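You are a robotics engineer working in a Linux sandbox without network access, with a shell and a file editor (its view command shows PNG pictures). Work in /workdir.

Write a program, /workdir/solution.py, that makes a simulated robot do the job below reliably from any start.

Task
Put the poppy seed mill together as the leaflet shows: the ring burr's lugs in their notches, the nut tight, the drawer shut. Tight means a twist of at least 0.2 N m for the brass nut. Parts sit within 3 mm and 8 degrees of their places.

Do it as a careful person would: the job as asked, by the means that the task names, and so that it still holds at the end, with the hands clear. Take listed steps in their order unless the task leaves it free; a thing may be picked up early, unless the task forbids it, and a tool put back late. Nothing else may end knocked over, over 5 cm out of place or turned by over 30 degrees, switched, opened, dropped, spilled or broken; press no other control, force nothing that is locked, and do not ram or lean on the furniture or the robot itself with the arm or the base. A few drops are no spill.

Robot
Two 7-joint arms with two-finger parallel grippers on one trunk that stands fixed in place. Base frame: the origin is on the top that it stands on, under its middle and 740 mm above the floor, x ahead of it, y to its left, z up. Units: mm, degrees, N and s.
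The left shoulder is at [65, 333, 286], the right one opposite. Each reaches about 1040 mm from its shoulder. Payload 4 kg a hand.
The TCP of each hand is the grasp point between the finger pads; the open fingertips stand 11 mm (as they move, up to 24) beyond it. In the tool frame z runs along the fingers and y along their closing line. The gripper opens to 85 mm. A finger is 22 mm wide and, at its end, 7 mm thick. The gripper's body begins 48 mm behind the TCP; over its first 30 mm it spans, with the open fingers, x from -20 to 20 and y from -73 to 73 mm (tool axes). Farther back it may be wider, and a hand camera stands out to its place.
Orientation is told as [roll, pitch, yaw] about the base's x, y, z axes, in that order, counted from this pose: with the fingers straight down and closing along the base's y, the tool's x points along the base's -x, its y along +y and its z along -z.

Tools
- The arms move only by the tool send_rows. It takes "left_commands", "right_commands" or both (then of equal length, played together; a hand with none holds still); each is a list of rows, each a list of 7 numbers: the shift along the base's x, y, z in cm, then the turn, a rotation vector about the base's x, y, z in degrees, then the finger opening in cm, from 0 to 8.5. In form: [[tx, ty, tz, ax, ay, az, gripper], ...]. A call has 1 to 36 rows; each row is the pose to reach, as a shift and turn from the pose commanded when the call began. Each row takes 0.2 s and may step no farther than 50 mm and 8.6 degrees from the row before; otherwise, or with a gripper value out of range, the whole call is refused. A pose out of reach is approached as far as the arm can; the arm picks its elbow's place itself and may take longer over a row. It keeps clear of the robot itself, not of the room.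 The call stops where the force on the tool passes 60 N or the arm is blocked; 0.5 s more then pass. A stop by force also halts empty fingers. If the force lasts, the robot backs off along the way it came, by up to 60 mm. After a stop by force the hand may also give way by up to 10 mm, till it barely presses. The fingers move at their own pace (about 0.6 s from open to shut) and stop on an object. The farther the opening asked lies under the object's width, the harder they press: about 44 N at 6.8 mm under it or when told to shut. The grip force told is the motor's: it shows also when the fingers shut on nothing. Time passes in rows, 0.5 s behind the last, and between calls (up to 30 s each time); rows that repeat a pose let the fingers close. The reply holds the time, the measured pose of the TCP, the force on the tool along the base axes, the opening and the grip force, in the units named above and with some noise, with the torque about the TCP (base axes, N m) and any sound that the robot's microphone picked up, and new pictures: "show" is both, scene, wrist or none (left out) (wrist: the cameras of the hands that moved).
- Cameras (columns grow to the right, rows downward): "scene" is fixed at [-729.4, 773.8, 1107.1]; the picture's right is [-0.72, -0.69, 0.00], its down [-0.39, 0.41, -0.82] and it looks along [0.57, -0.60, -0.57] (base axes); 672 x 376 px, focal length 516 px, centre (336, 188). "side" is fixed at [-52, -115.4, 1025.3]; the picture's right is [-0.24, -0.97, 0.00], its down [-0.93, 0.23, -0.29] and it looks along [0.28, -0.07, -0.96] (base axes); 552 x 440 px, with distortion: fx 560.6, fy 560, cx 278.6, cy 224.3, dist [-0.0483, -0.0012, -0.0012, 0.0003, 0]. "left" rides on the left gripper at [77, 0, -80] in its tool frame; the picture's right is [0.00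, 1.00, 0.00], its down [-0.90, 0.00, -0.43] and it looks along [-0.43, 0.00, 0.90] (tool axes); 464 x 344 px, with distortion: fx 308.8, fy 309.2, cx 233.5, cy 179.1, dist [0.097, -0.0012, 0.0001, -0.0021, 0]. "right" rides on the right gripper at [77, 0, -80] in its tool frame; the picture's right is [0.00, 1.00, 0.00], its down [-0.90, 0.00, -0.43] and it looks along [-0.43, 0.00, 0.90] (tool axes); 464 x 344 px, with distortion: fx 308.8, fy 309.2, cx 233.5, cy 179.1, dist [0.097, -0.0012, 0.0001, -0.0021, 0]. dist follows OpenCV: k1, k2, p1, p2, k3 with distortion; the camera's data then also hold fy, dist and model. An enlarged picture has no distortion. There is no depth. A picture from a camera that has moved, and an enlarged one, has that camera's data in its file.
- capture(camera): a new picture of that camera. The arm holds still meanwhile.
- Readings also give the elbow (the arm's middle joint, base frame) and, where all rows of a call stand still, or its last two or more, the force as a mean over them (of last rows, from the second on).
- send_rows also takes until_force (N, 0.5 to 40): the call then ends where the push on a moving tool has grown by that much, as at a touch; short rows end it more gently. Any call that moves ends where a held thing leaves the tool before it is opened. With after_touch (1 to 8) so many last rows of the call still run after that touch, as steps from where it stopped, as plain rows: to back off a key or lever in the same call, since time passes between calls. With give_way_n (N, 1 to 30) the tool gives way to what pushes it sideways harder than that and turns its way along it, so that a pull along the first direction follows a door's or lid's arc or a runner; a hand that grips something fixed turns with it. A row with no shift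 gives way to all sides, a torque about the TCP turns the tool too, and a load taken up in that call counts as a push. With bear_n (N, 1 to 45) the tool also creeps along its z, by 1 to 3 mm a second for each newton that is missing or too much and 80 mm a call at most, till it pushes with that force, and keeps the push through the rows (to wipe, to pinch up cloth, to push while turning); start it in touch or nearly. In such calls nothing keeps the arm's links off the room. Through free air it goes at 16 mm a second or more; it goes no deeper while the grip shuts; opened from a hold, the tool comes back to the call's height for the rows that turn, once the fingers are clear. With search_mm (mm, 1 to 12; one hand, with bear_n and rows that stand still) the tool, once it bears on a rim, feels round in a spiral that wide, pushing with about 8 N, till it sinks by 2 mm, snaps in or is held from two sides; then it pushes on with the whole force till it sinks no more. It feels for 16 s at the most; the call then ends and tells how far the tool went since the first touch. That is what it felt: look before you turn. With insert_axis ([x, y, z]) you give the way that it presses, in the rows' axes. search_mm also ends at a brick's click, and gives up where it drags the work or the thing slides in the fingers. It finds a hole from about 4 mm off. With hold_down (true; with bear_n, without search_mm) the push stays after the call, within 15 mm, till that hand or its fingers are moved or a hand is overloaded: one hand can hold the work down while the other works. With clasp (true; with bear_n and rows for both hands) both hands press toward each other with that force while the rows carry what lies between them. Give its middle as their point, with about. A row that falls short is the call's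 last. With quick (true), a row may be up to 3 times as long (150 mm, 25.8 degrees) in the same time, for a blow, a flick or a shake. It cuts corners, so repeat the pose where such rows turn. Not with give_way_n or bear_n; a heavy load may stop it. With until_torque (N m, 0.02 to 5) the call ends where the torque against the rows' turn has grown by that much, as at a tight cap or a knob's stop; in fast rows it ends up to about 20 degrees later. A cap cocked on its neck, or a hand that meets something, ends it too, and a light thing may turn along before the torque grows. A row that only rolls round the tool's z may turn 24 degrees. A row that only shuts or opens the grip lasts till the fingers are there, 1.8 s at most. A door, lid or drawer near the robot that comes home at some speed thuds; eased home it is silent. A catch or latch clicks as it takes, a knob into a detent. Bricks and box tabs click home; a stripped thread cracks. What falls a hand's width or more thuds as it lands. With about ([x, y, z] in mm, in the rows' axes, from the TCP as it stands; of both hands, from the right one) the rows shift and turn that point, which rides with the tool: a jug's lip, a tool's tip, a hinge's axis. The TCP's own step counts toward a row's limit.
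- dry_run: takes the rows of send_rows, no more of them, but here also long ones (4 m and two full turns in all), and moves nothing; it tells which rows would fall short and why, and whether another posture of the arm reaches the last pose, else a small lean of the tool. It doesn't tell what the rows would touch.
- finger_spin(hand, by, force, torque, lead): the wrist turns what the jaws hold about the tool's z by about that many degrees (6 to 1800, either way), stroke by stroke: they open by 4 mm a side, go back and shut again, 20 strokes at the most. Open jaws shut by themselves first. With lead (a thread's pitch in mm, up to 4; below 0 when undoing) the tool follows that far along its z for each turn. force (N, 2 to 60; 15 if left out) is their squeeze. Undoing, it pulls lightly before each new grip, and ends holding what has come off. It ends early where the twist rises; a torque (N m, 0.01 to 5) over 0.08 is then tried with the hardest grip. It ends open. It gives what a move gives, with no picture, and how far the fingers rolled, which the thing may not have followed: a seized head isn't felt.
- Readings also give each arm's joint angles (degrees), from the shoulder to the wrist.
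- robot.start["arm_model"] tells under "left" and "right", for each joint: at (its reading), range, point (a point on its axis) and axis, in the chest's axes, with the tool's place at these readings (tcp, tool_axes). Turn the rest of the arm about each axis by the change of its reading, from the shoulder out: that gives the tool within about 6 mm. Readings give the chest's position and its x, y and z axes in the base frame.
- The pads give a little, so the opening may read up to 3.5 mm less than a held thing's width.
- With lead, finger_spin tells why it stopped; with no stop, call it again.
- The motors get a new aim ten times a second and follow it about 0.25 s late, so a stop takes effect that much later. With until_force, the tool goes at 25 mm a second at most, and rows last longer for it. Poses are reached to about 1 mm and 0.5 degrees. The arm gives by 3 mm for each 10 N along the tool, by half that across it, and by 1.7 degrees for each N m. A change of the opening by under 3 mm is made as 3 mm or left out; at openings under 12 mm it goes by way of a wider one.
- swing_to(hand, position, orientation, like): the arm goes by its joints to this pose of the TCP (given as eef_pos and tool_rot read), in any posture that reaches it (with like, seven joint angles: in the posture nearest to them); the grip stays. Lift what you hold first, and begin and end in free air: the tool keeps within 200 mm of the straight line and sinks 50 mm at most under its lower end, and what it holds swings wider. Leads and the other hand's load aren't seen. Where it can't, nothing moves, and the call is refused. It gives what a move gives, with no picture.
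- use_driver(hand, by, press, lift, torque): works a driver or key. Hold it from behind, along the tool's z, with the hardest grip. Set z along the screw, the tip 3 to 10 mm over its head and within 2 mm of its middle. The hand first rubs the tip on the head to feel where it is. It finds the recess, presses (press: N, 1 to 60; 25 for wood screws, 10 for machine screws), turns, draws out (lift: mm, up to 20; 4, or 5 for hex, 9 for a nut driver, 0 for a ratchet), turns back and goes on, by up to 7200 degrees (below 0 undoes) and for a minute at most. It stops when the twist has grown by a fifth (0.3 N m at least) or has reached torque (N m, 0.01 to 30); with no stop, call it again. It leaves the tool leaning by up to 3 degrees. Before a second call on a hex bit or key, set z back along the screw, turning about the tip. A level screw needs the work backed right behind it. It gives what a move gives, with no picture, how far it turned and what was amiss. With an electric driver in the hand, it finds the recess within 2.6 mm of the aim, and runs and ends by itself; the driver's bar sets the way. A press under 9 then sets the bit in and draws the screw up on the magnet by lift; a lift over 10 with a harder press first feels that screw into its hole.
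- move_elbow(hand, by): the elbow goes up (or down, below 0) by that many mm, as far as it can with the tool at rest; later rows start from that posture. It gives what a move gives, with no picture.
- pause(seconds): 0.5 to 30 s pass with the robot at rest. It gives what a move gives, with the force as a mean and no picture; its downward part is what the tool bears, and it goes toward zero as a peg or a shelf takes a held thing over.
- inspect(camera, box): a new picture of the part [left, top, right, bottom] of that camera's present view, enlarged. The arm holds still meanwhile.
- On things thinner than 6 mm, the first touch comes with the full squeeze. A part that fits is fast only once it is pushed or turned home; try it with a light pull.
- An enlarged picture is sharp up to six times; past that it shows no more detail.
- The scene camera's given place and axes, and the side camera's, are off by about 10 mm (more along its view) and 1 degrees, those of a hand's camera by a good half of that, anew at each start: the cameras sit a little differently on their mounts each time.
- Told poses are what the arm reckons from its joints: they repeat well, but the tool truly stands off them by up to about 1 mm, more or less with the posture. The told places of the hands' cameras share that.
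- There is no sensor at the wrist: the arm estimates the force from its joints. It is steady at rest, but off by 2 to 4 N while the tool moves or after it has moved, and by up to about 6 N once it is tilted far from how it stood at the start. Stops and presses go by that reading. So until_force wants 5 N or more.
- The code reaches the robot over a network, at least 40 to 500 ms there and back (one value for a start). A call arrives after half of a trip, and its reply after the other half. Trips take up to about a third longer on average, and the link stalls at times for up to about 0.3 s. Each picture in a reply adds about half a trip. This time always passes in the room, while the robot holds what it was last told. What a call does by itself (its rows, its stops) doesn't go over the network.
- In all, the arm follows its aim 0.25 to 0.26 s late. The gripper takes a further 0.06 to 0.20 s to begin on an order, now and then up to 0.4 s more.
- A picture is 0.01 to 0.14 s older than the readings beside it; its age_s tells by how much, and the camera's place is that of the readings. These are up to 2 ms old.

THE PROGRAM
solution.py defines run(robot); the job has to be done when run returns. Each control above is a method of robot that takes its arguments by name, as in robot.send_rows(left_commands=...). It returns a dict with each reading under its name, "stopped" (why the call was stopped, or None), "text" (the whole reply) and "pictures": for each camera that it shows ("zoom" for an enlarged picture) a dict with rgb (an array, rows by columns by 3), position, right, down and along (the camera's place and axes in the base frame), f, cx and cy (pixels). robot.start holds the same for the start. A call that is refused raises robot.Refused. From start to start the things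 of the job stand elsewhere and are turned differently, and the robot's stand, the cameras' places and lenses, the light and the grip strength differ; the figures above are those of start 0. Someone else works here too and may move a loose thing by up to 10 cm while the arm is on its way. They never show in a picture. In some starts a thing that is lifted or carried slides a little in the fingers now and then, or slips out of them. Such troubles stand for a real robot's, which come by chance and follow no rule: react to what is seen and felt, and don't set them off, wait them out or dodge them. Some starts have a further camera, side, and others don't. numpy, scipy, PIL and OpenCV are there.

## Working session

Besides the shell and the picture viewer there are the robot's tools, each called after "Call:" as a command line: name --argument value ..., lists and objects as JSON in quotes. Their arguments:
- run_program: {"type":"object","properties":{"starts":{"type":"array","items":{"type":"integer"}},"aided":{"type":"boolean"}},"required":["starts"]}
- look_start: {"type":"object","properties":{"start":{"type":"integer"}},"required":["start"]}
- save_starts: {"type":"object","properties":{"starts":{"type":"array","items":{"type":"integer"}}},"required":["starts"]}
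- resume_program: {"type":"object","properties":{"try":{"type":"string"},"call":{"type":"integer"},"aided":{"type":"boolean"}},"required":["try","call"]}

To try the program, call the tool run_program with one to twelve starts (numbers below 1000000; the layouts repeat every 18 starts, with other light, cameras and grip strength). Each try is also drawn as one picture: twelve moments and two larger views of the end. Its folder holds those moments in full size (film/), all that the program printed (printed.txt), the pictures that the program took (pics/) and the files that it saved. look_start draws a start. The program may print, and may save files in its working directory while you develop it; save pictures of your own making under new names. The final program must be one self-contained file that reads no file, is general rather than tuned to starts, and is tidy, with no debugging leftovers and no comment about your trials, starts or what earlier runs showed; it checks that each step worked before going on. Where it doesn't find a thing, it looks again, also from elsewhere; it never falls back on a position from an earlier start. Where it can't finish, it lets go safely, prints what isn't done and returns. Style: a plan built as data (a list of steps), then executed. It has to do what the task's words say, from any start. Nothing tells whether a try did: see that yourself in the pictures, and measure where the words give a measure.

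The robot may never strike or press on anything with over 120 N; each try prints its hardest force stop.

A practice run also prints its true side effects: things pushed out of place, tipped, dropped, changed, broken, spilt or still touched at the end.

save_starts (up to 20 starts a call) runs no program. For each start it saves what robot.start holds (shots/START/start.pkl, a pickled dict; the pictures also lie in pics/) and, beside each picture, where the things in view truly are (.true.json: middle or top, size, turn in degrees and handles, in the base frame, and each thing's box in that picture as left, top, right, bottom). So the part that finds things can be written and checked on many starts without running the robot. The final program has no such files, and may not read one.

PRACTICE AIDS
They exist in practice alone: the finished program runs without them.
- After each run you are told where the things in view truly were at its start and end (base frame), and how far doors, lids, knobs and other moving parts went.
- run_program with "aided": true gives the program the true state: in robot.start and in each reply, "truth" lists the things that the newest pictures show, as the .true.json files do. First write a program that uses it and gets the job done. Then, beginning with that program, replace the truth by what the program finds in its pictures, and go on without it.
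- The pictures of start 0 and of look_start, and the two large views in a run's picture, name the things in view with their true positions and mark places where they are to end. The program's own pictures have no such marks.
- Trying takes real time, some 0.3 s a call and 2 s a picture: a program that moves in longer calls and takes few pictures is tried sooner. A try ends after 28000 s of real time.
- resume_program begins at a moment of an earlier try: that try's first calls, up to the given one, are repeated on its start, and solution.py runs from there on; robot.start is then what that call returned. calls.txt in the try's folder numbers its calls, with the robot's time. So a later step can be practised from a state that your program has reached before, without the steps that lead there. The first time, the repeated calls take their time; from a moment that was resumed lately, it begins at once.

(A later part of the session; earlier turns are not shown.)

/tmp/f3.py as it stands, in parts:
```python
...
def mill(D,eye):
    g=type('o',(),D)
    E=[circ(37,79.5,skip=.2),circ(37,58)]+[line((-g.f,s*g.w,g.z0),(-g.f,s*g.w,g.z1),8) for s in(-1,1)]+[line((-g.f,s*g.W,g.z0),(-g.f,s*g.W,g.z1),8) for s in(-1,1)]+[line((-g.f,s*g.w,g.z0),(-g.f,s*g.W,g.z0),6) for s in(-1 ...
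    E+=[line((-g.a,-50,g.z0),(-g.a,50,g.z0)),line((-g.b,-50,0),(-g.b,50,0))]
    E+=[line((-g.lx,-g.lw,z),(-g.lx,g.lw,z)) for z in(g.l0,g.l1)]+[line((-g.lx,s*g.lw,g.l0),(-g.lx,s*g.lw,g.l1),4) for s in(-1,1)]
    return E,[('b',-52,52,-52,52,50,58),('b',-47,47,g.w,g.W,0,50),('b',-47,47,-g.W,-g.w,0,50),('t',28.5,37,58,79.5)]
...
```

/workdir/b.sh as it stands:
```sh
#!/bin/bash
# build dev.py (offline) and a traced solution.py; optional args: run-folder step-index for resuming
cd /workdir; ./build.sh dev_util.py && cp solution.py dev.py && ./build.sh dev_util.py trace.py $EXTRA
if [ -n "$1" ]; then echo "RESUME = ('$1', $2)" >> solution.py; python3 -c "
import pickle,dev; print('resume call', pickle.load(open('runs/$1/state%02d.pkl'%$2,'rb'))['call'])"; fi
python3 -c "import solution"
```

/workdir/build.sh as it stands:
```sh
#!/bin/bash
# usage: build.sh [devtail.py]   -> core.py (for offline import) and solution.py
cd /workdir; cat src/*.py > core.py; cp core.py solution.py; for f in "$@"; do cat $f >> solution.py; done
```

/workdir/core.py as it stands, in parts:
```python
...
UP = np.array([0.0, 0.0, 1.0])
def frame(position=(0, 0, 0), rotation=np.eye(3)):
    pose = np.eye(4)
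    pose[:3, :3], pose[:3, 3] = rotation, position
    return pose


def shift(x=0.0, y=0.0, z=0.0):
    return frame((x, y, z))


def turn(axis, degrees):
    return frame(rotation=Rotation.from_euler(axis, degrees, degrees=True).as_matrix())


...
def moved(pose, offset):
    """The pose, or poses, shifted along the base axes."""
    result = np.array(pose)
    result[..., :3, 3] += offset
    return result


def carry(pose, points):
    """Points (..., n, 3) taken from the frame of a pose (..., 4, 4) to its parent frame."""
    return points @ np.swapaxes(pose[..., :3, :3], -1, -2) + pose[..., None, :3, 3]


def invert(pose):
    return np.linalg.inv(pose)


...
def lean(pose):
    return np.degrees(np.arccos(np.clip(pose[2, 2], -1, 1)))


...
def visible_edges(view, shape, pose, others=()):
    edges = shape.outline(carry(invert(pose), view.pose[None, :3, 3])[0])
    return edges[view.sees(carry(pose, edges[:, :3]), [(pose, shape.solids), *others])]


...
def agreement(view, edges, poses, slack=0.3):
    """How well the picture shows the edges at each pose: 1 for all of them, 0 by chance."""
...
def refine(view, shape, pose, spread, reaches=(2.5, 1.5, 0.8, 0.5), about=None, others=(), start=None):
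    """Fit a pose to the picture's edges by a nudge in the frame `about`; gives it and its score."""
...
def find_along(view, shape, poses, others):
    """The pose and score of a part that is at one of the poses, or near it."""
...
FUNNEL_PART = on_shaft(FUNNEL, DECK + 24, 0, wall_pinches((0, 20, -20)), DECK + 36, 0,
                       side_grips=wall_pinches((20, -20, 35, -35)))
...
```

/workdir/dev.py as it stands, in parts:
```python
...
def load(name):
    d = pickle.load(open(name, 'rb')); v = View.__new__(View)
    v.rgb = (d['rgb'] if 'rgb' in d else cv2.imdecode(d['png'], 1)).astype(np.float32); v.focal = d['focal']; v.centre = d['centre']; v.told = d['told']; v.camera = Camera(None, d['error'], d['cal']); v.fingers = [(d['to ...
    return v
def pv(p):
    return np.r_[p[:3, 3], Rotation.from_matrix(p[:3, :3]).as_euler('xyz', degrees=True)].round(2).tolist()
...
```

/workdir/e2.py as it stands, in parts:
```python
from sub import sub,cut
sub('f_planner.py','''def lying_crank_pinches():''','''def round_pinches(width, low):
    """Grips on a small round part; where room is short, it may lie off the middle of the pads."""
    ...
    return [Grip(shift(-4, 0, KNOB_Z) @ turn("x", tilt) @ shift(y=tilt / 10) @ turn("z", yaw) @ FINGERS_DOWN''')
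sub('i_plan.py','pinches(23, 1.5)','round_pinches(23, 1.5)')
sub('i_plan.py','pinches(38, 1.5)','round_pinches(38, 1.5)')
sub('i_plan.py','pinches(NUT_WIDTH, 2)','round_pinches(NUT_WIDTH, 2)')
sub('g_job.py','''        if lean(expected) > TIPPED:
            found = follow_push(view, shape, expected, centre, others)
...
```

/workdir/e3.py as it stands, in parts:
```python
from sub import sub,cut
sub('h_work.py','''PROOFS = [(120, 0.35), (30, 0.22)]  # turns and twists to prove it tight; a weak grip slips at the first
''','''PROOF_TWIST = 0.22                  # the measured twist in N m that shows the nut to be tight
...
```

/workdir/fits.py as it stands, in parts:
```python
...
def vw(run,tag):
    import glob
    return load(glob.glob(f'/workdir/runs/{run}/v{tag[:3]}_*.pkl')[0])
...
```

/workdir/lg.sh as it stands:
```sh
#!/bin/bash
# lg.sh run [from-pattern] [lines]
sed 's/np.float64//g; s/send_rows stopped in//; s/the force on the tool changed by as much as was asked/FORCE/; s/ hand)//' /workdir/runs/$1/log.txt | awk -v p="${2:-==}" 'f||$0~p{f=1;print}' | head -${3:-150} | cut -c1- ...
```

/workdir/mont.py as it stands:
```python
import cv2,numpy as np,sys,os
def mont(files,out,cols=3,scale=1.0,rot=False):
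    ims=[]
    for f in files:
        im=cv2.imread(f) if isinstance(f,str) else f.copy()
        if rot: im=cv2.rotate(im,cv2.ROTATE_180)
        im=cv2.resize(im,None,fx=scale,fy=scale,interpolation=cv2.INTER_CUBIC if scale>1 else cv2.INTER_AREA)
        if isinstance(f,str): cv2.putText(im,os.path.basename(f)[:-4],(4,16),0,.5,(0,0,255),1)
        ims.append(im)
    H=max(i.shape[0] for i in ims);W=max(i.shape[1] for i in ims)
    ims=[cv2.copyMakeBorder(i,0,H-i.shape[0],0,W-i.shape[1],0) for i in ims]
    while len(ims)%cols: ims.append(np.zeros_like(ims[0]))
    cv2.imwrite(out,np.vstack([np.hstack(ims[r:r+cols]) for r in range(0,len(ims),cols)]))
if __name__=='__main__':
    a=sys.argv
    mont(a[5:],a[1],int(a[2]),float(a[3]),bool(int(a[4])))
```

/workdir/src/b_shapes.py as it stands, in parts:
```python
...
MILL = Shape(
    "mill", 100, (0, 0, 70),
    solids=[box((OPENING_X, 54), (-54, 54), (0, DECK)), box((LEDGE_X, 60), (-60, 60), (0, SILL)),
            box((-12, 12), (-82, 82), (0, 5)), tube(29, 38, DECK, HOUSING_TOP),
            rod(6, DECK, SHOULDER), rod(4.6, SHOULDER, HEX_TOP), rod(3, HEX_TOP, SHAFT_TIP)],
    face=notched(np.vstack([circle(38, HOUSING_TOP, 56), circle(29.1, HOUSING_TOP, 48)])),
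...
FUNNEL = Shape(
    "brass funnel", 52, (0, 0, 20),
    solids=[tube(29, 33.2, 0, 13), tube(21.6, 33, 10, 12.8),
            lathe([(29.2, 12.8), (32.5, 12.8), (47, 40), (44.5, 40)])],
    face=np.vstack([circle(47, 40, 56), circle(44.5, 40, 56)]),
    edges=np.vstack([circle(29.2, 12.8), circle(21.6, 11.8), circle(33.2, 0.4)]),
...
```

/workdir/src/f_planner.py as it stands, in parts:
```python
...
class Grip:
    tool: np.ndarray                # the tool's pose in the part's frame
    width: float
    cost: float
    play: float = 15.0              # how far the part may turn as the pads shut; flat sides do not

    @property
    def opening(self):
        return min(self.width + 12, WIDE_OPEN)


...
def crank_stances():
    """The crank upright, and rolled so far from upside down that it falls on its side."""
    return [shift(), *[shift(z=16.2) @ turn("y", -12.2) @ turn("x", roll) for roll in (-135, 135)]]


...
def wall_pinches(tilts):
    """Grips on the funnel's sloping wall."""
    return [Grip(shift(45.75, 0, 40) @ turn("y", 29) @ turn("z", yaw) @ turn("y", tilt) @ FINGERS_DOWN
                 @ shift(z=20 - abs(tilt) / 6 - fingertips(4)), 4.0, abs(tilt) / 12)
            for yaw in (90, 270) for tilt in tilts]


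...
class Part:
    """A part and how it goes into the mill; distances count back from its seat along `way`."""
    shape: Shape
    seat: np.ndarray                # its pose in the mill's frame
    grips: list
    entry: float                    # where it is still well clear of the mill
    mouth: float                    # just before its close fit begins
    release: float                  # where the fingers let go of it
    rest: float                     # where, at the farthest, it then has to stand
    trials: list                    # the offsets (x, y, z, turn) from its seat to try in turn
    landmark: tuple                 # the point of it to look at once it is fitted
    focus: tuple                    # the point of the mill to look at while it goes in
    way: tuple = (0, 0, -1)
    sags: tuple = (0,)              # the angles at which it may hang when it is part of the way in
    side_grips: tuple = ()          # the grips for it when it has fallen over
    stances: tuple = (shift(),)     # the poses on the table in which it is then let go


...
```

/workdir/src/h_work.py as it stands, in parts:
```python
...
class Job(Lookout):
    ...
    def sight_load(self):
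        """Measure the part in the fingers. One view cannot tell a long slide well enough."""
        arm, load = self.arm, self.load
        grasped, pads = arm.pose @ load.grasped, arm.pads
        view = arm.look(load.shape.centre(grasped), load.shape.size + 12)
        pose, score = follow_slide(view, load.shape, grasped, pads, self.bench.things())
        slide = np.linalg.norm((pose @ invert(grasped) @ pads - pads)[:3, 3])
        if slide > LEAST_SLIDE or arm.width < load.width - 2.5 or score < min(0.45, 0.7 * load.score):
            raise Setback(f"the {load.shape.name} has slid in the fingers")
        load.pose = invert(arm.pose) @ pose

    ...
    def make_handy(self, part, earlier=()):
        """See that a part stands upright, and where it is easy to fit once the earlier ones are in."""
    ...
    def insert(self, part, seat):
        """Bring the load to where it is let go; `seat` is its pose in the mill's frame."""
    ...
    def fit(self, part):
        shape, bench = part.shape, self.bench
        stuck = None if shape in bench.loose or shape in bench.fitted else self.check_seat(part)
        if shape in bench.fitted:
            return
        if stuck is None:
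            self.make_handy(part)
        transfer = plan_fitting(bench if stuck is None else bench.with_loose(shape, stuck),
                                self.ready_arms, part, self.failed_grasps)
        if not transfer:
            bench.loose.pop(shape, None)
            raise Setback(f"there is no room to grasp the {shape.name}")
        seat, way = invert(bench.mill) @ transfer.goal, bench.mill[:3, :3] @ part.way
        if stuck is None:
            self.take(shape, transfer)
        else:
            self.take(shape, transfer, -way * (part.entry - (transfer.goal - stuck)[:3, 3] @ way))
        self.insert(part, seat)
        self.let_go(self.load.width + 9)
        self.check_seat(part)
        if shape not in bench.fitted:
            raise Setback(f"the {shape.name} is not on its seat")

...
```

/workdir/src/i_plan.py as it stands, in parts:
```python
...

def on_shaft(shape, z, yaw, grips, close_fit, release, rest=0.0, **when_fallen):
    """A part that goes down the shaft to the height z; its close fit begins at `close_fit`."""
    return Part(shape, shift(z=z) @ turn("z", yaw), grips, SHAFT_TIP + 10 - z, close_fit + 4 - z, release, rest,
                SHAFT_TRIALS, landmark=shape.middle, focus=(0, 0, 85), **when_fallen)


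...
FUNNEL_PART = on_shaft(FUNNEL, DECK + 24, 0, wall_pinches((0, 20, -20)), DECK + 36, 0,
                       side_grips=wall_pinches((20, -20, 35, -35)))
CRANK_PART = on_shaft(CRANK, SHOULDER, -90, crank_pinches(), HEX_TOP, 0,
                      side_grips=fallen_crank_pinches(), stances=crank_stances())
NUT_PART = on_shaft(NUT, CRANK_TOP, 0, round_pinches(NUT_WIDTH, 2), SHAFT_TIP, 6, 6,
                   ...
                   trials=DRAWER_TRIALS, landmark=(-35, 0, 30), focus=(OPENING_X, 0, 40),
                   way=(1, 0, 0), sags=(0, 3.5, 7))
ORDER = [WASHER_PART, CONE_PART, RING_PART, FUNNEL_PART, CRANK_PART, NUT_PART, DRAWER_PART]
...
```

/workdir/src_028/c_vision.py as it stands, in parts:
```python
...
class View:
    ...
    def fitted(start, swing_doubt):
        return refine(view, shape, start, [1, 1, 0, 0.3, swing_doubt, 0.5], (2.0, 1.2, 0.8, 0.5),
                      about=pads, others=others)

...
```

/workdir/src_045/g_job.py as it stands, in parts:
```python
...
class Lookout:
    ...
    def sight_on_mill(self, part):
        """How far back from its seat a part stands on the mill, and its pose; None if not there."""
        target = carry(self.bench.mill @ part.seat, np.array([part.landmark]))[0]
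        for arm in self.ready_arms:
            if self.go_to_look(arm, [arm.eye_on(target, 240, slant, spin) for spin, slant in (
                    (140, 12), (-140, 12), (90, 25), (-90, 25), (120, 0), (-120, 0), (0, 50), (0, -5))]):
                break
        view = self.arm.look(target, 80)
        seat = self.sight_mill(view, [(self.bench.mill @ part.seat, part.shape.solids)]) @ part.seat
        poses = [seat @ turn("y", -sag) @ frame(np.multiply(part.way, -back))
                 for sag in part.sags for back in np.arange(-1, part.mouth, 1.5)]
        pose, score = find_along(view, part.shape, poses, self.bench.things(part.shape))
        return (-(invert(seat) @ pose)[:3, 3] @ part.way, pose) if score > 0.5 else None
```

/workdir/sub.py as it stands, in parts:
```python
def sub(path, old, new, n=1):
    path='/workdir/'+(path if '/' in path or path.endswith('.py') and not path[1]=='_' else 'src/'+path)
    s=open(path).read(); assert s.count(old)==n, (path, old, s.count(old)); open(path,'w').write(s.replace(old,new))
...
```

```bash
cd /workdir && for r in runs/044_* runs/045_*; do echo $r; ./lg.sh $(basename $r) "put the crank on" 400 | awk '/put the nut on/{exit} {print}' | grep -E "feel.*part \[-?[0-9]\.[0-9], -?[0-9]\.[0-9], 1[23]|along" | head -3; done; ./lg.sh 046_start418 "#456" 400 | grep -E "!!|along|take|feel.*, 1[23][0-9]\.|push" | head -70
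```

```text
runs/044_start408
  feel #219 t494 left [0.0, -0.7, -2.9] part [0.1, 0.1, 128.2, -0.0, -0.1, -90.2] F [-0.8, 3.1, 4.8]
  along 053_l crank [-0.7, 0.1, 128.4, -0.1, 2.8, -90.0] 0.87
runs/044_start409
  feel #216 t447 left [-0.3, 0.2, -3.0] part [0.4, -0.0, 127.9, 0.1, -0.1, -89.6] F [0.4, 1.5, 1.7]
  along 053_l crank [-0.2, -0.2, 128.6, -0.1, 2.7, -90.0] 0.89
runs/044_start410
  feel #230 t558 left [0.3, 0.1, -2.8] part [-0.2, -0.4, 127.8, 0.6, -0.2, -90.2] F [2.3, 0.2, 2.0]
  along 056_l crank [-0.1, 0.0, 128.6, -0.1, 3.0, -90.0] 0.87
runs/044_start411
  feel #223 t520 left [0.2, -0.5, -2.8] part [-0.4, -0.0, 127.8, 0.1, -0.1, -90.0] F [-2.8, 0.3, 4.2]
  along 054_l crank [-0.3, -0.2, 128.7, -0.4, 2.9, -90.2] 0.87
runs/044_start412
  feel #242 t634 left [-0.6, 0.2, -2.8] part [1.2, -0.4, 127.9, 0.4, 0.1, -90.0] F [0.3, 2.7, 5.9]
  along 060_l crank [-0.0, -0.0, 129.0, -0.6, 3.1, -90.1] 0.88
runs/044_start413
  feel #251 t491 left [-0.1, -0.6, -4.2] part [-0.0, 0.3, 129.4, -0.2, -0.1, -90.0] F [-2.1, -1.4, 1.2]
  along 062_l crank [-0.1, -0.4, 128.9, -0.1, 3.0, -90.0] 0.86
runs/044_start414
  feel #361 t706 left [-0.0, 0.4, -3.1] part [0.5, -0.7, 128.2, 0.1, 0.4, -90.4] F [-2.1, 0.6, 6.6]
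  along 089_l crank [0.2, -0.1, 128.8, -0.2, 2.7, -90.4] 0.9
runs/044_start415
  feel #437 t1041 left [-0.1, -0.8, -3.2] part [0.6, 0.5, 128.4, 0.1, -0.0, -90.2] F [0.8, 2.4, 5.1]
  along 103_l crank [-0.2, 0.8, 129.8, -0.7, 3.4, -90.2] 0.9
runs/044_start416
  along 055_r crank [-0.2, 0.0, 139.9, -0.4, 2.1, -89.5] 0.0
  along 071_l crank [-0.2, 0.1, 128.6, -0.2, -0.4, -89.7] 0.0
  feel #372 t944 left [-0.4, 0.2, -2.7] part [0.7, -0.6, 127.8, -0.0, -0.5, -90.4] F [-1.1, 0.6, 3.5]
runs/044_start417
  feel #286 t600 left [-0.2, -0.6, -2.8] part [0.7, 0.4, 128.0, 0.4, -0.1, -90.0] F [-0.3, -2.0, 6.0]
  along 068_l crank [0.4, 0.4, 128.6, 0.3, 3.1, -90.0] 0.9
runs/044_start418
  along 055_l crank [-0.1, -0.2, 142.1, 0.0, 0.2, -89.6] 0.0
  along 082_r crank [-0.1, 0.2, 143.4, 1.0, 0.9, -89.3] 0.0
  along 115_r crank [-0.2, 0.4, 142.6, 0.9, 1.1, -88.6] 0.0
runs/044_start424
  feel #226 t497 left [0.1, -0.1, -3.1] part [0.2, -0.5, 128.2, 0.1, -0.4, -90.1] F [-1.8, -1.8, 3.7]
  along 056_l crank [-0.1, -0.2, 128.8, -0.2, 2.9, -90.1] 0.89
runs/045_start418
  feel #231 t487 left [-0.0, -0.3, -2.8] part [-0.2, 0.0, 127.8, -0.2, 0.1, -90.0] F [-0.9, 3.6, 5.6]
  along 007_l crank [0.1, -0.1, 128.9, 0.0, 2.4, -89.6] 0.9
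  taken #456 t1155 w 12.0 23.1 in hand [0.9, -0.2, -0.0, -0.2, -0.0, -0.0]
  feel #469 t1170 left [-0.2, 0.6, -14.5] part [0.0, -0.5, 139.6, 0.2, 0.2, -89.8] F [0.2, -1.0, 0.3]
  feel #476 t1177 left [0.2, -0.1, -6.0] part [-0.4, -0.2, 130.9, -0.1, -0.2, -90.1] F [-0.5, -0.4, 0.1]
  feel #483 t1184 left [0.0, -0.3, -6.2] part [-0.2, -0.5, 131.3, 0.2, 0.2, -88.4] F [0.3, 0.8, 2.3]
  feel #490 t1191 left [0.3, 1.0, -6.5] part [-0.3, -0.0, 131.5, 0.1, -0.3, -91.6] F [1.9, -3.5, 0.6]
  feel #497 t1198 left [0.7, 0.4, -5.9] part [0.2, -0.2, 131.0, 0.2, 0.1, -89.8] F [-0.9, 0.3, 0.8]
  feel #504 t1204 left [-0.7, -0.5, -6.2] part [-0.0, 0.4, 131.1, 0.4, -0.1, -90.2] F [-1.0, 1.4, 0.9]
!! #519 t1217 put the crank on the shaft's hexagon: the crank does not go in
  feel #522 t1228 left [0.6, 0.3, -3.9] part [-71.5, 129.2, -0.2, 0.1, -0.1, 90.1] F [-0.3, 0.8, -0.2]
  along 072_l crank [0.2, -0.7, 141.3, 0.0, -1.9, -89.4] 0.0
take #534 t1240 crank left cost 0.7 lean 0
  push 076_l crank [0.1, -0.6, 0.0] 0.75
  taken #548 t1279 w 12.0 22.0 in hand [-0.5, -0.6, -0.2, -0.4, 0.2, -0.1]
  feel #562 t1298 left [-0.0, -0.1, -5.3] part [-0.3, 0.5, 130.1, -0.0, -0.1, -89.8] F [-1.0, -0.5, 1.9]
  along 081_l crank [-0.1, 0.2, 137.6, -0.1, 2.0, -89.7] 0.75
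!! #568 t1306 put the crank on the shaft's hexagon: the crank is not on its seat
  along 082_l crank [-0.1, 0.3, 137.6, -0.0, 2.2, -89.7] 0.76
take #572 t1310 crank left cost 0.2 lean 0
  push 083_l crank [-0.4, 0.3, 0.0] 0.8
  taken #583 t1323 w 12.0 23.4 in hand [-1.0, 0.3, 0.3, -0.5, 0.1, -0.0]
!! #646 t1374 put the crank on the shaft's hexagon: the crank does not go in
  along 102_l crank [0.0, -0.4, 142.7, -0.2, -2.0, -90.2] 0.0
take #662 t1409 crank left cost 0.9 lean 0
  push 106_l crank [-0.6, -0.3, 0.0] 0.8
  taken #676 t1443 w 12.0 23.0 in hand [-0.6, -0.3, 0.5, 0.1, -0.3, 0.2]
  feel #689 t1458 left [-0.2, -0.0, -6.9] part [-0.1, -0.3, 131.7, 0.1, -0.2, -89.8] F [-0.9, 1.7, 1.7]
  feel #696 t1464 left [-0.1, 0.3, -6.7] part [-0.0, -0.1, 131.8, 0.1, 0.1, -89.8] F [1.1, 1.6, 0.3]
  feel #710 t1476 left [0.3, 0.7, -6.7] part [-0.2, 0.3, 131.8, 0.1, -0.1, -91.8] F [0.2, -0.2, 0.9]
  feel #717 t1482 left [0.8, 0.3, -6.8] part [0.0, -0.3, 131.9, 0.3, 0.1, -89.9] F [-0.3, 0.1, -0.1]
  feel #724 t1488 left [-0.7, 0.5, -6.8] part [-0.5, -0.5, 131.7, 0.0, -0.2, -89.9] F [-1.3, 1.3, 1.7]
  feel #738 t1500 left [0.1, 1.6, -7.0] part [-0.0, 0.4, 131.9, 0.1, -0.1, -87.8] F [0.3, -2.6, -0.4]
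!! #739 t1502 put the crank on the shaft's hexagon: the crank does not go in
  along 125_l crank [-0.3, -0.5, 141.3, -0.1, -0.4, -89.4] 0.0
take #753 t1523 crank left cost 0.9 lean 0
  push 129_l crank [0.1, -0.3, 0.0] 0.82
  taken #767 t1557 w 12.0 23.0 in hand [0.5, -0.2, 0.2, -0.2, 0.0, 0.1]
  feel #780 t1572 left [-0.1, 0.2, -6.1] part [-0.1, -0.1, 131.1, -0.3, -0.0, -90.1] F [0.3, -0.3, 2.0]
  feel #787 t1578 left [0.1, -0.2, -5.9] part [0.0, 0.2, 131.0, -0.1, -0.3, -90.2] F [0.2, 0.6, 1.9]
  feel #794 t1584 left [-0.2, -0.9, -6.2] part [0.2, -0.1, 131.3, 0.0, 0.0, -88.3] F [0.4, 1.4, 1.8]
  feel #801 t1591 left [0.4, 0.6, -6.1] part [-0.3, 0.2, 131.1, -0.2, -0.3, -91.6] F [-0.3, -1.7, -0.1]
  feel #808 t1597 left [1.0, 0.0, -6.3] part [-0.2, 0.0, 131.4, 0.0, 0.1, -90.1] F [-2.6, -0.4, 0.2]
  feel #815 t1603 left [-0.5, 0.1, -6.5] part [-0.4, -0.0, 131.5, 0.3, 0.0, -90.2] F [1.3, 0.4, 0.8]
  feel #829 t1615 left [-0.2, 1.6, -12.6] part [-0.0, 0.3, 137.5, -0.1, -0.1, -87.4] F [0.4, -4.8, -1.2]
!! #830 t1616 put the crank on the shaft's hexagon: the crank does not go in
  feel #833 t1627 left [0.4, -0.0, -3.7] part [-71.2, 129.5, -0.3, 0.1, -0.0, 90.3] F [-2.0, -0.1, 0.8]
  along 148_l crank [0.1, -0.6, 141.1, -0.1, -0.4, -90.4] 0.0
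take #845 t1640 crank left cost 0.7 lean 0
  push 151_l crank [0.7, -1.1, -0.2] 0.86
  push 152_l crank [-0.3, 0.2, -0.0] 0.75
  taken #859 t1677 w 12.0 23.2 in hand [0.5, -0.2, 0.0, 0.6, -0.0, -0.0]
  feel #872 t1695 left [0.5, -0.8, -5.9] part [-0.5, 0.8, 130.9, 0.1, -0.1, -89.8] F [0.0, 1.2, 0.7]
  feel #879 t1701 left [0.1, 0.4, -13.7] part [-0.2, -0.4, 138.8, 0.1, 0.0, -89.8] F [0.7, -1.0, 0.8]
  feel #886 t1707 left [-0.1, 0.3, -12.9] part [0.3, -1.2, 138.0, 0.0, 0.2, -88.8] F [0.6, 0.9, -2.2]
  feel #893 t1713 left [-0.2, 0.4, -5.6] part [0.1, 0.5, 130.5, 0.1, -0.3, -91.1] F [-1.2, -0.2, -0.9]
  feel #907 t1725 left [-0.6, -0.0, -5.6] part [-0.5, 0.1, 130.7, -0.2, 0.1, -89.9] F [-0.5, 1.2, 0.0]
  feel #921 t1736 left [-0.4, 0.4, -13.9] part [0.4, 1.6, 138.9, -0.0, -0.2, -87.5] F [-0.6, -2.2, -0.4]
!! #922 t1738 put the crank on the shaft's hexagon: the crank does not go in
  along 171_l crank [-0.0, -0.0, 142.5, 0.2, -0.9, -90.2] 0.0
take #937 t1772 crank left cost 0.5 lean 0
  push 175_l crank [-0.0, -0.2, 0.0] 0.75
  taken #951 t1803 w 12.0 23.0 in hand [-0.6, 0.1, -0.9, 0.2, 0.3, 0.2]
  feel #962 t1817 left [0.2, 0.8, -14.1] part [-0.0, -0.8, 139.0, 0.4, -0.1, -90.0] F [-0.6, -0.8, -0.2]
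  feel #969 t1822 left [0.2, 0.2, -13.3] part [-0.2, -0.3, 138.3, -0.0, 0.1, -90.3] F [1.7, -1.5, 2.3]
  feel #976 t1828 left [0.4, 0.4, -14.1] part [-0.4, -1.6, 139.3, -0.0, 0.3, -88.7] F [0.5, -0.9, -0.7]
  feel #983 t1834 left [0.3, 0.7, -4.7] part [-0.5, 0.6, 129.7, 0.4, -0.2, -91.3] F [0.2, -1.4, 1.8]
  along 186_l crank [-0.2, 0.1, 137.5, -0.4, 1.9, -91.3] 0.76
!! #989 t1841 put the crank on the shaft's hexagon: the crank is not on its seat
  along 187_l crank [-0.2, 0.0, 137.6, -0.3, 1.4, -91.3] 0.75
take #993 t1844 crank left cost 0.1 lean 0
  push 188_l crank [-1.1, -0.2, -0.0] 0.71
```

```bash
cd /workdir && python3 fits.py 046_start418 3 0.6 033 034 035 036 049 031
```

```text
(no output)
```

View /workdir/v/a.png

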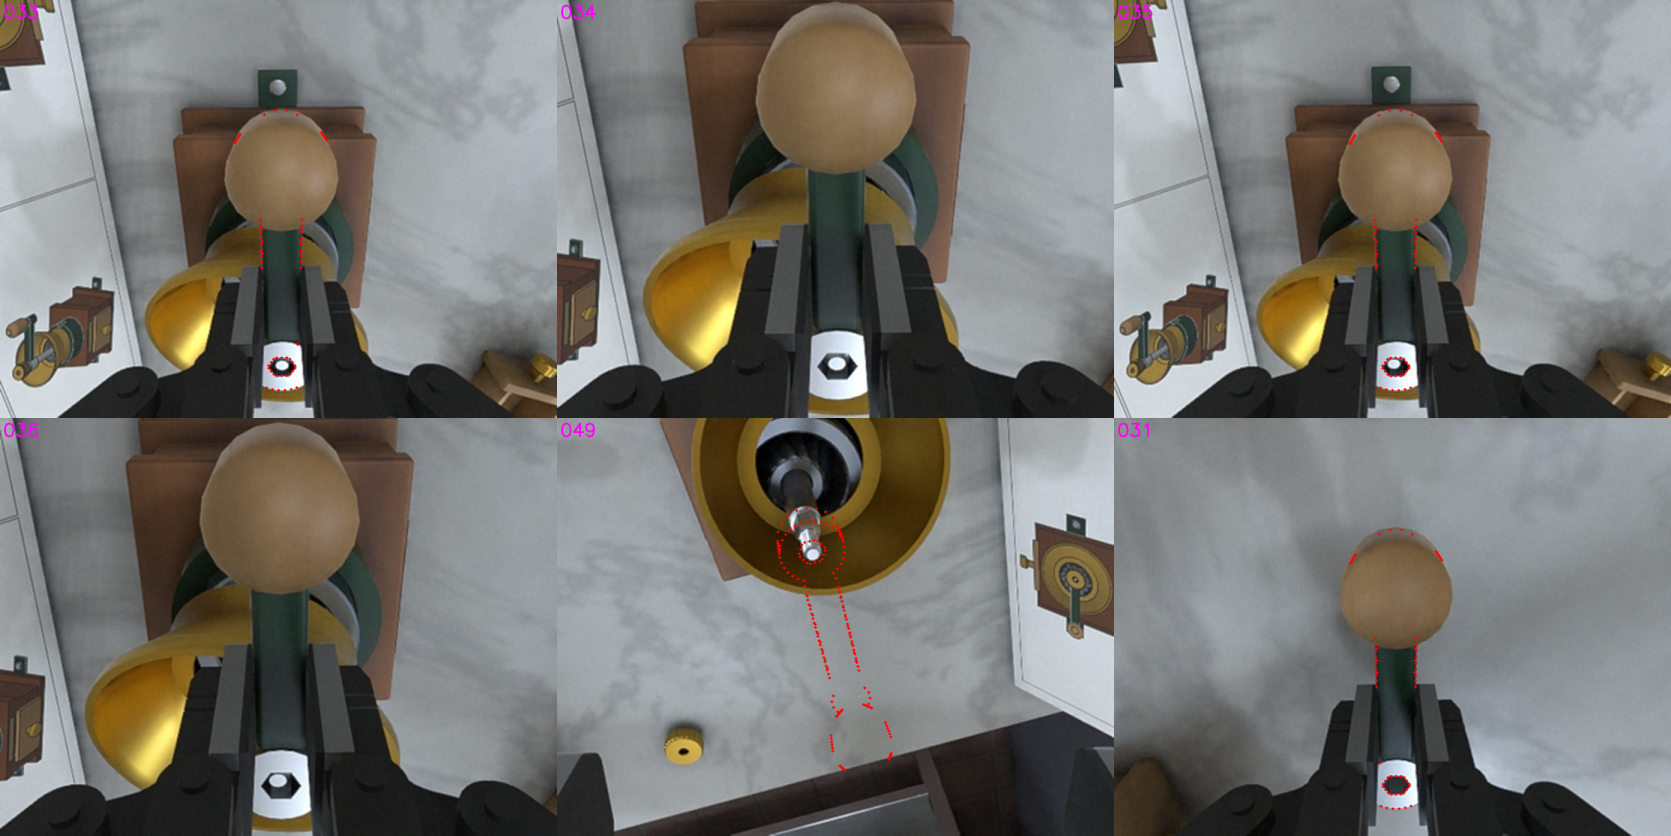

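```bash
cd /workdir && python3 fits.py 044_start418 3 0.5 047 051 052 055 046_start418:002 046_start418:032; grep -n "" runs/044_start418/calls.txt | sed -n 215,228p | cut -c1-200
```

```text
215:215 476.6 s inspect
216:216 478.7 s send_rows
217:217 478.8 s inspect
218:218 482.5 s send_rows
219:219 485.3 s send_rows
220:220 485.4 s inspect
221:221 491.0 s send_rows
222:222 493.5 s send_rows
223:223 494.9 s send_rows
224:224 495.9 s send_rows
225:225 497.9 s send_rows
226:226 499.3 s send_rows
227:227 500.9 s send_rows
228:228 503.9 s swing_to
```

View /workdir/v/a.png

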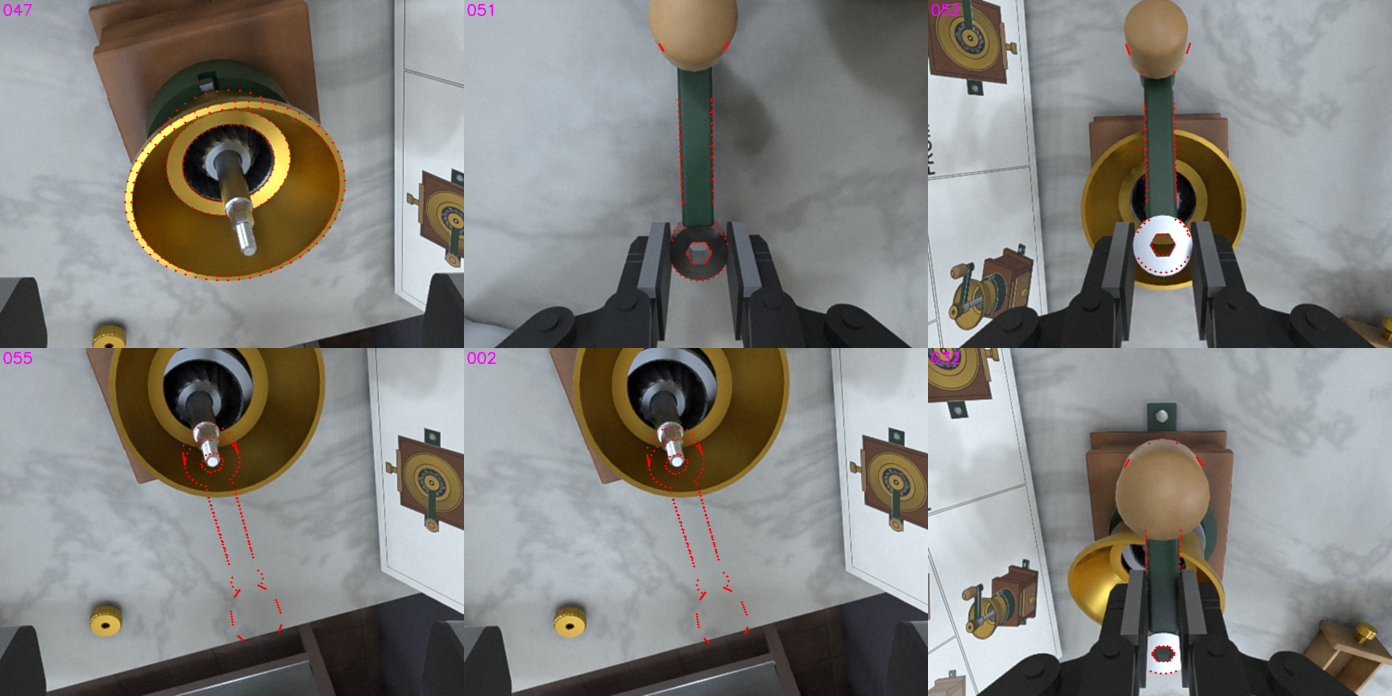

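```bash
cd /workdir && cat > t32.py <<'EOF'
from fits import *
st=pickle.load(open('runs/044_start418/state09.pkl','rb')); mill=st['mill_for']['left']
seat=mill@FUNNEL_PART.seat
for run,tag in (('044_start418','055'),('046_start418','049'),('046_start418','034')):
    v=vw(run,tag); o=[(mill,MILL.solids)]
    best=[]
    e=visible_edges(v,FUNNEL,seat,o)
    for tilt in range(0,26,3):
        for az in range(0,360,15):
            P=np.array([seat@turn('z',az)@shift(x,0,z)@turn('y',tilt) for x in np.arange(-6,12,1.5) for z in np.arange(0,14,1.5)])
            s=agreement(v,e,P,.7); best.append((s.max(),P[s.argmax()]))
    best.sort(key=lambda a:-a[0])
    for s,p in best[:3]:
        q,sc=refine(v,FUNNEL,p,[2,2,2,3,3,0],others=o)
        r=invert(seat)@q
        print(tag,round(s,2),round(sc,2),r[:3,3].round(1),round(lean(r),1),r[:2,2].round(2))
    q,sc=find_along(v,FUNNEL,[moved(seat,b*UP) for b in np.arange(-1,16,1.5)],o); print('along',pv(invert(seat)@q),sc)
EOF
python3 t32.py
```

```text
055 0.62 0.94 [5.3 6.7 5.5] 17.2 [0.16 0.25]
055 0.62 0.94 [5.4 6.4 5.1] 17.2 [0.16 0.25]
055 0.61 0.95 [5.2 6.5 4.8] 17.1 [0.17 0.24]
along [-0.65, 0.29, -1.61, 0.4, 1.63, 0.01] 0.43232175480048496
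049 0.62 0.96 [6.  7.3 5.4] 17.7 [0.17 0.25]
049 0.61 0.96 [6.  7.1 5.2] 17.7 [0.17 0.25]
049 0.61 0.96 [6.  7.4 5.4] 17.5 [0.17 0.25]
along [-0.69, 0.52, -2.05, 1.14, 1.47, 0.01] 0.32078830797612606
034 0.42 0.63 [5.2 8.2 7.5] 15.8 [0.14 0.23]
034 0.41 0.55 [5.5 9.  6.5] 12.0 [0.11 0.17]
034 0.41 0.66 [5.  7.9 7.1] 17.6 [0.16 0.26]
along [-0.16, -0.2, 4.82, -0.33, 0.27, -0.0] 0.05682026211643124
```

```bash
cd /workdir && cat > ed.py <<'EOF'
from sub import sub,cut
sub('f_planner.py','''    sags: tuple = (0,)              # the angles at which it may hang when it is part of the way in
''','''    askew: tuple = ()               # how it may hang or be cocked, as poses off its way in
    beneath: "Part" = None          # a light part under it, which a mishap may knock off its seat
''')
sub('g_job.py','''        poses = [seat @ turn("y", -sag) @ frame(np.multiply(part.way, -back))
                 for sag in part.sags for back in np.arange(-1, part.mouth, 1.5)]''','''        poses = [seat @ askew @ frame(np.multiply(part.way, -back))
                 for askew in (shift(), *part.askew) for back in np.arange(-1, part.mouth, 1.5)]''')
sub('i_plan.py','sags=(0, 3.5, 7))','askew=(turn("y", -3.5), turn("y", -7)))')
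sub('i_plan.py','rest=0.0, **when_fallen):','rest=0.0, **mishaps):')
sub('i_plan.py','focus=(0, 0, 85), **when_fallen)','focus=(0, 0, 85), **mishaps)')
sub('i_plan.py','''                       side_grips=wall_pinches((20, -20, 35, -35)))''','''                       side_grips=wall_pinches((20, -20, 35, -35)),
                       askew=[turn("z", yaw) @ shift(9, 0, 5) @ turn("y", 17.5) for yaw in range(0, 360, 10)])''')
sub('i_plan.py','stances=crank_stances())','stances=crank_stances(), beneath=FUNNEL_PART)')
sub('h_work.py','''    width: float

    @property
    def spheres(self):
        return np.insert(carry(self.pose, self.shape.points), 3, 4.0, axis=1)''','''    width: float
    doubt: float = 4.0              # how far it may reach beyond where it was seen

    @property
    def spheres(self):
        return np.insert(carry(self.pose, self.shape.points), 3, self.doubt, axis=1)''')
sub('h_work.py','''0.7 * load.score):
''','''0.7 * load.score):
            load.doubt = 0.7 * load.shape.size
''')
sub('h_work.py','''        if stuck is None:
            self.make_handy(part)
''','''        if stuck is None:
            if part.beneath:
                bench.fitted.pop(part.beneath.shape, None)
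                self.fit(part.beneath)
            self.make_handy(part)
''')
EOF
python3 ed.py && ./b.sh 044_start418 9
```

```text
resume call 204
```

Call:
resume_program --try "044_start418" --call 226

```text
start 418: the program ran to its end; ended at 1571 s after 375 calls; force stops 0; side effects: none; picture: runs/047_start418/film.png
truly, at the start (base frame, mm): thrust washer middle [205.0, -295.0, 4.0], turned -94.0 degrees; cone burr middle [214.0, -231.0, 13.0], turned 33.0 degrees; ring burr middle [345.0, -290.0, 17.0], turned 102.0 degrees; brass funnel middle [316.0, 23.0, 20.0], turned 62.0 degrees; crank middle [26.0, -121.0, 21.0], turned 139.0 degrees; seed drawer middle [123.0, 47.0, 19.0], turned -20.0 degrees; brass nut middle [193.0, -343.0, 7.0], turned 73.0 degrees; leaflet middle [532.0, -164.0, 133.0], turned -91.0 degrees
truly, at the end (base frame, mm): cone burr middle [320.0, -145.0, 79.0], turned 45.0 degrees; ring burr middle [320.0, -144.0, 75.0], turned 91.0 degrees; brass funnel middle [319.0, -145.0, 102.0], turned 43.0 degrees; crank middle [319.0, -183.0, 148.0], turned -92.0 degrees; seed drawer middle [300.0, -144.0, 27.0], turned -90.0 degrees; brass nut middle [320.0, -145.0, 147.0], turned 68.0 degrees; gingerbread wall middle [314.0, 705.0, 40.0], turned -90.0 degrees; leaflet middle [534.0, 465.0, 133.0], turned -90.0 degrees; iced cake board middle [270.0, 465.0, 11.0], turned -90.0 degrees; biscuit rack middle [335.0, 705.0, 10.0], turned -90.0 degrees; gingerbread roof middle [165.0, 672.0, 10.0], turned -90.0 degrees
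#252 t614 put the crank on the shaft's hexagon: the crank is gone from its place
#304 t791 put the crank on the shaft's hexagon: the crank has not stood up
#576 t1552 The mill is put together.
```

```bash
cd /workdir && ./b.sh && tail -3 solution.py
```

```text
    try: _run(tap)
    except Exception: LOG(traceback.format_exc()); raise
    LOG('end', at(), 'cpu %.0f' % _time.process_time())
```

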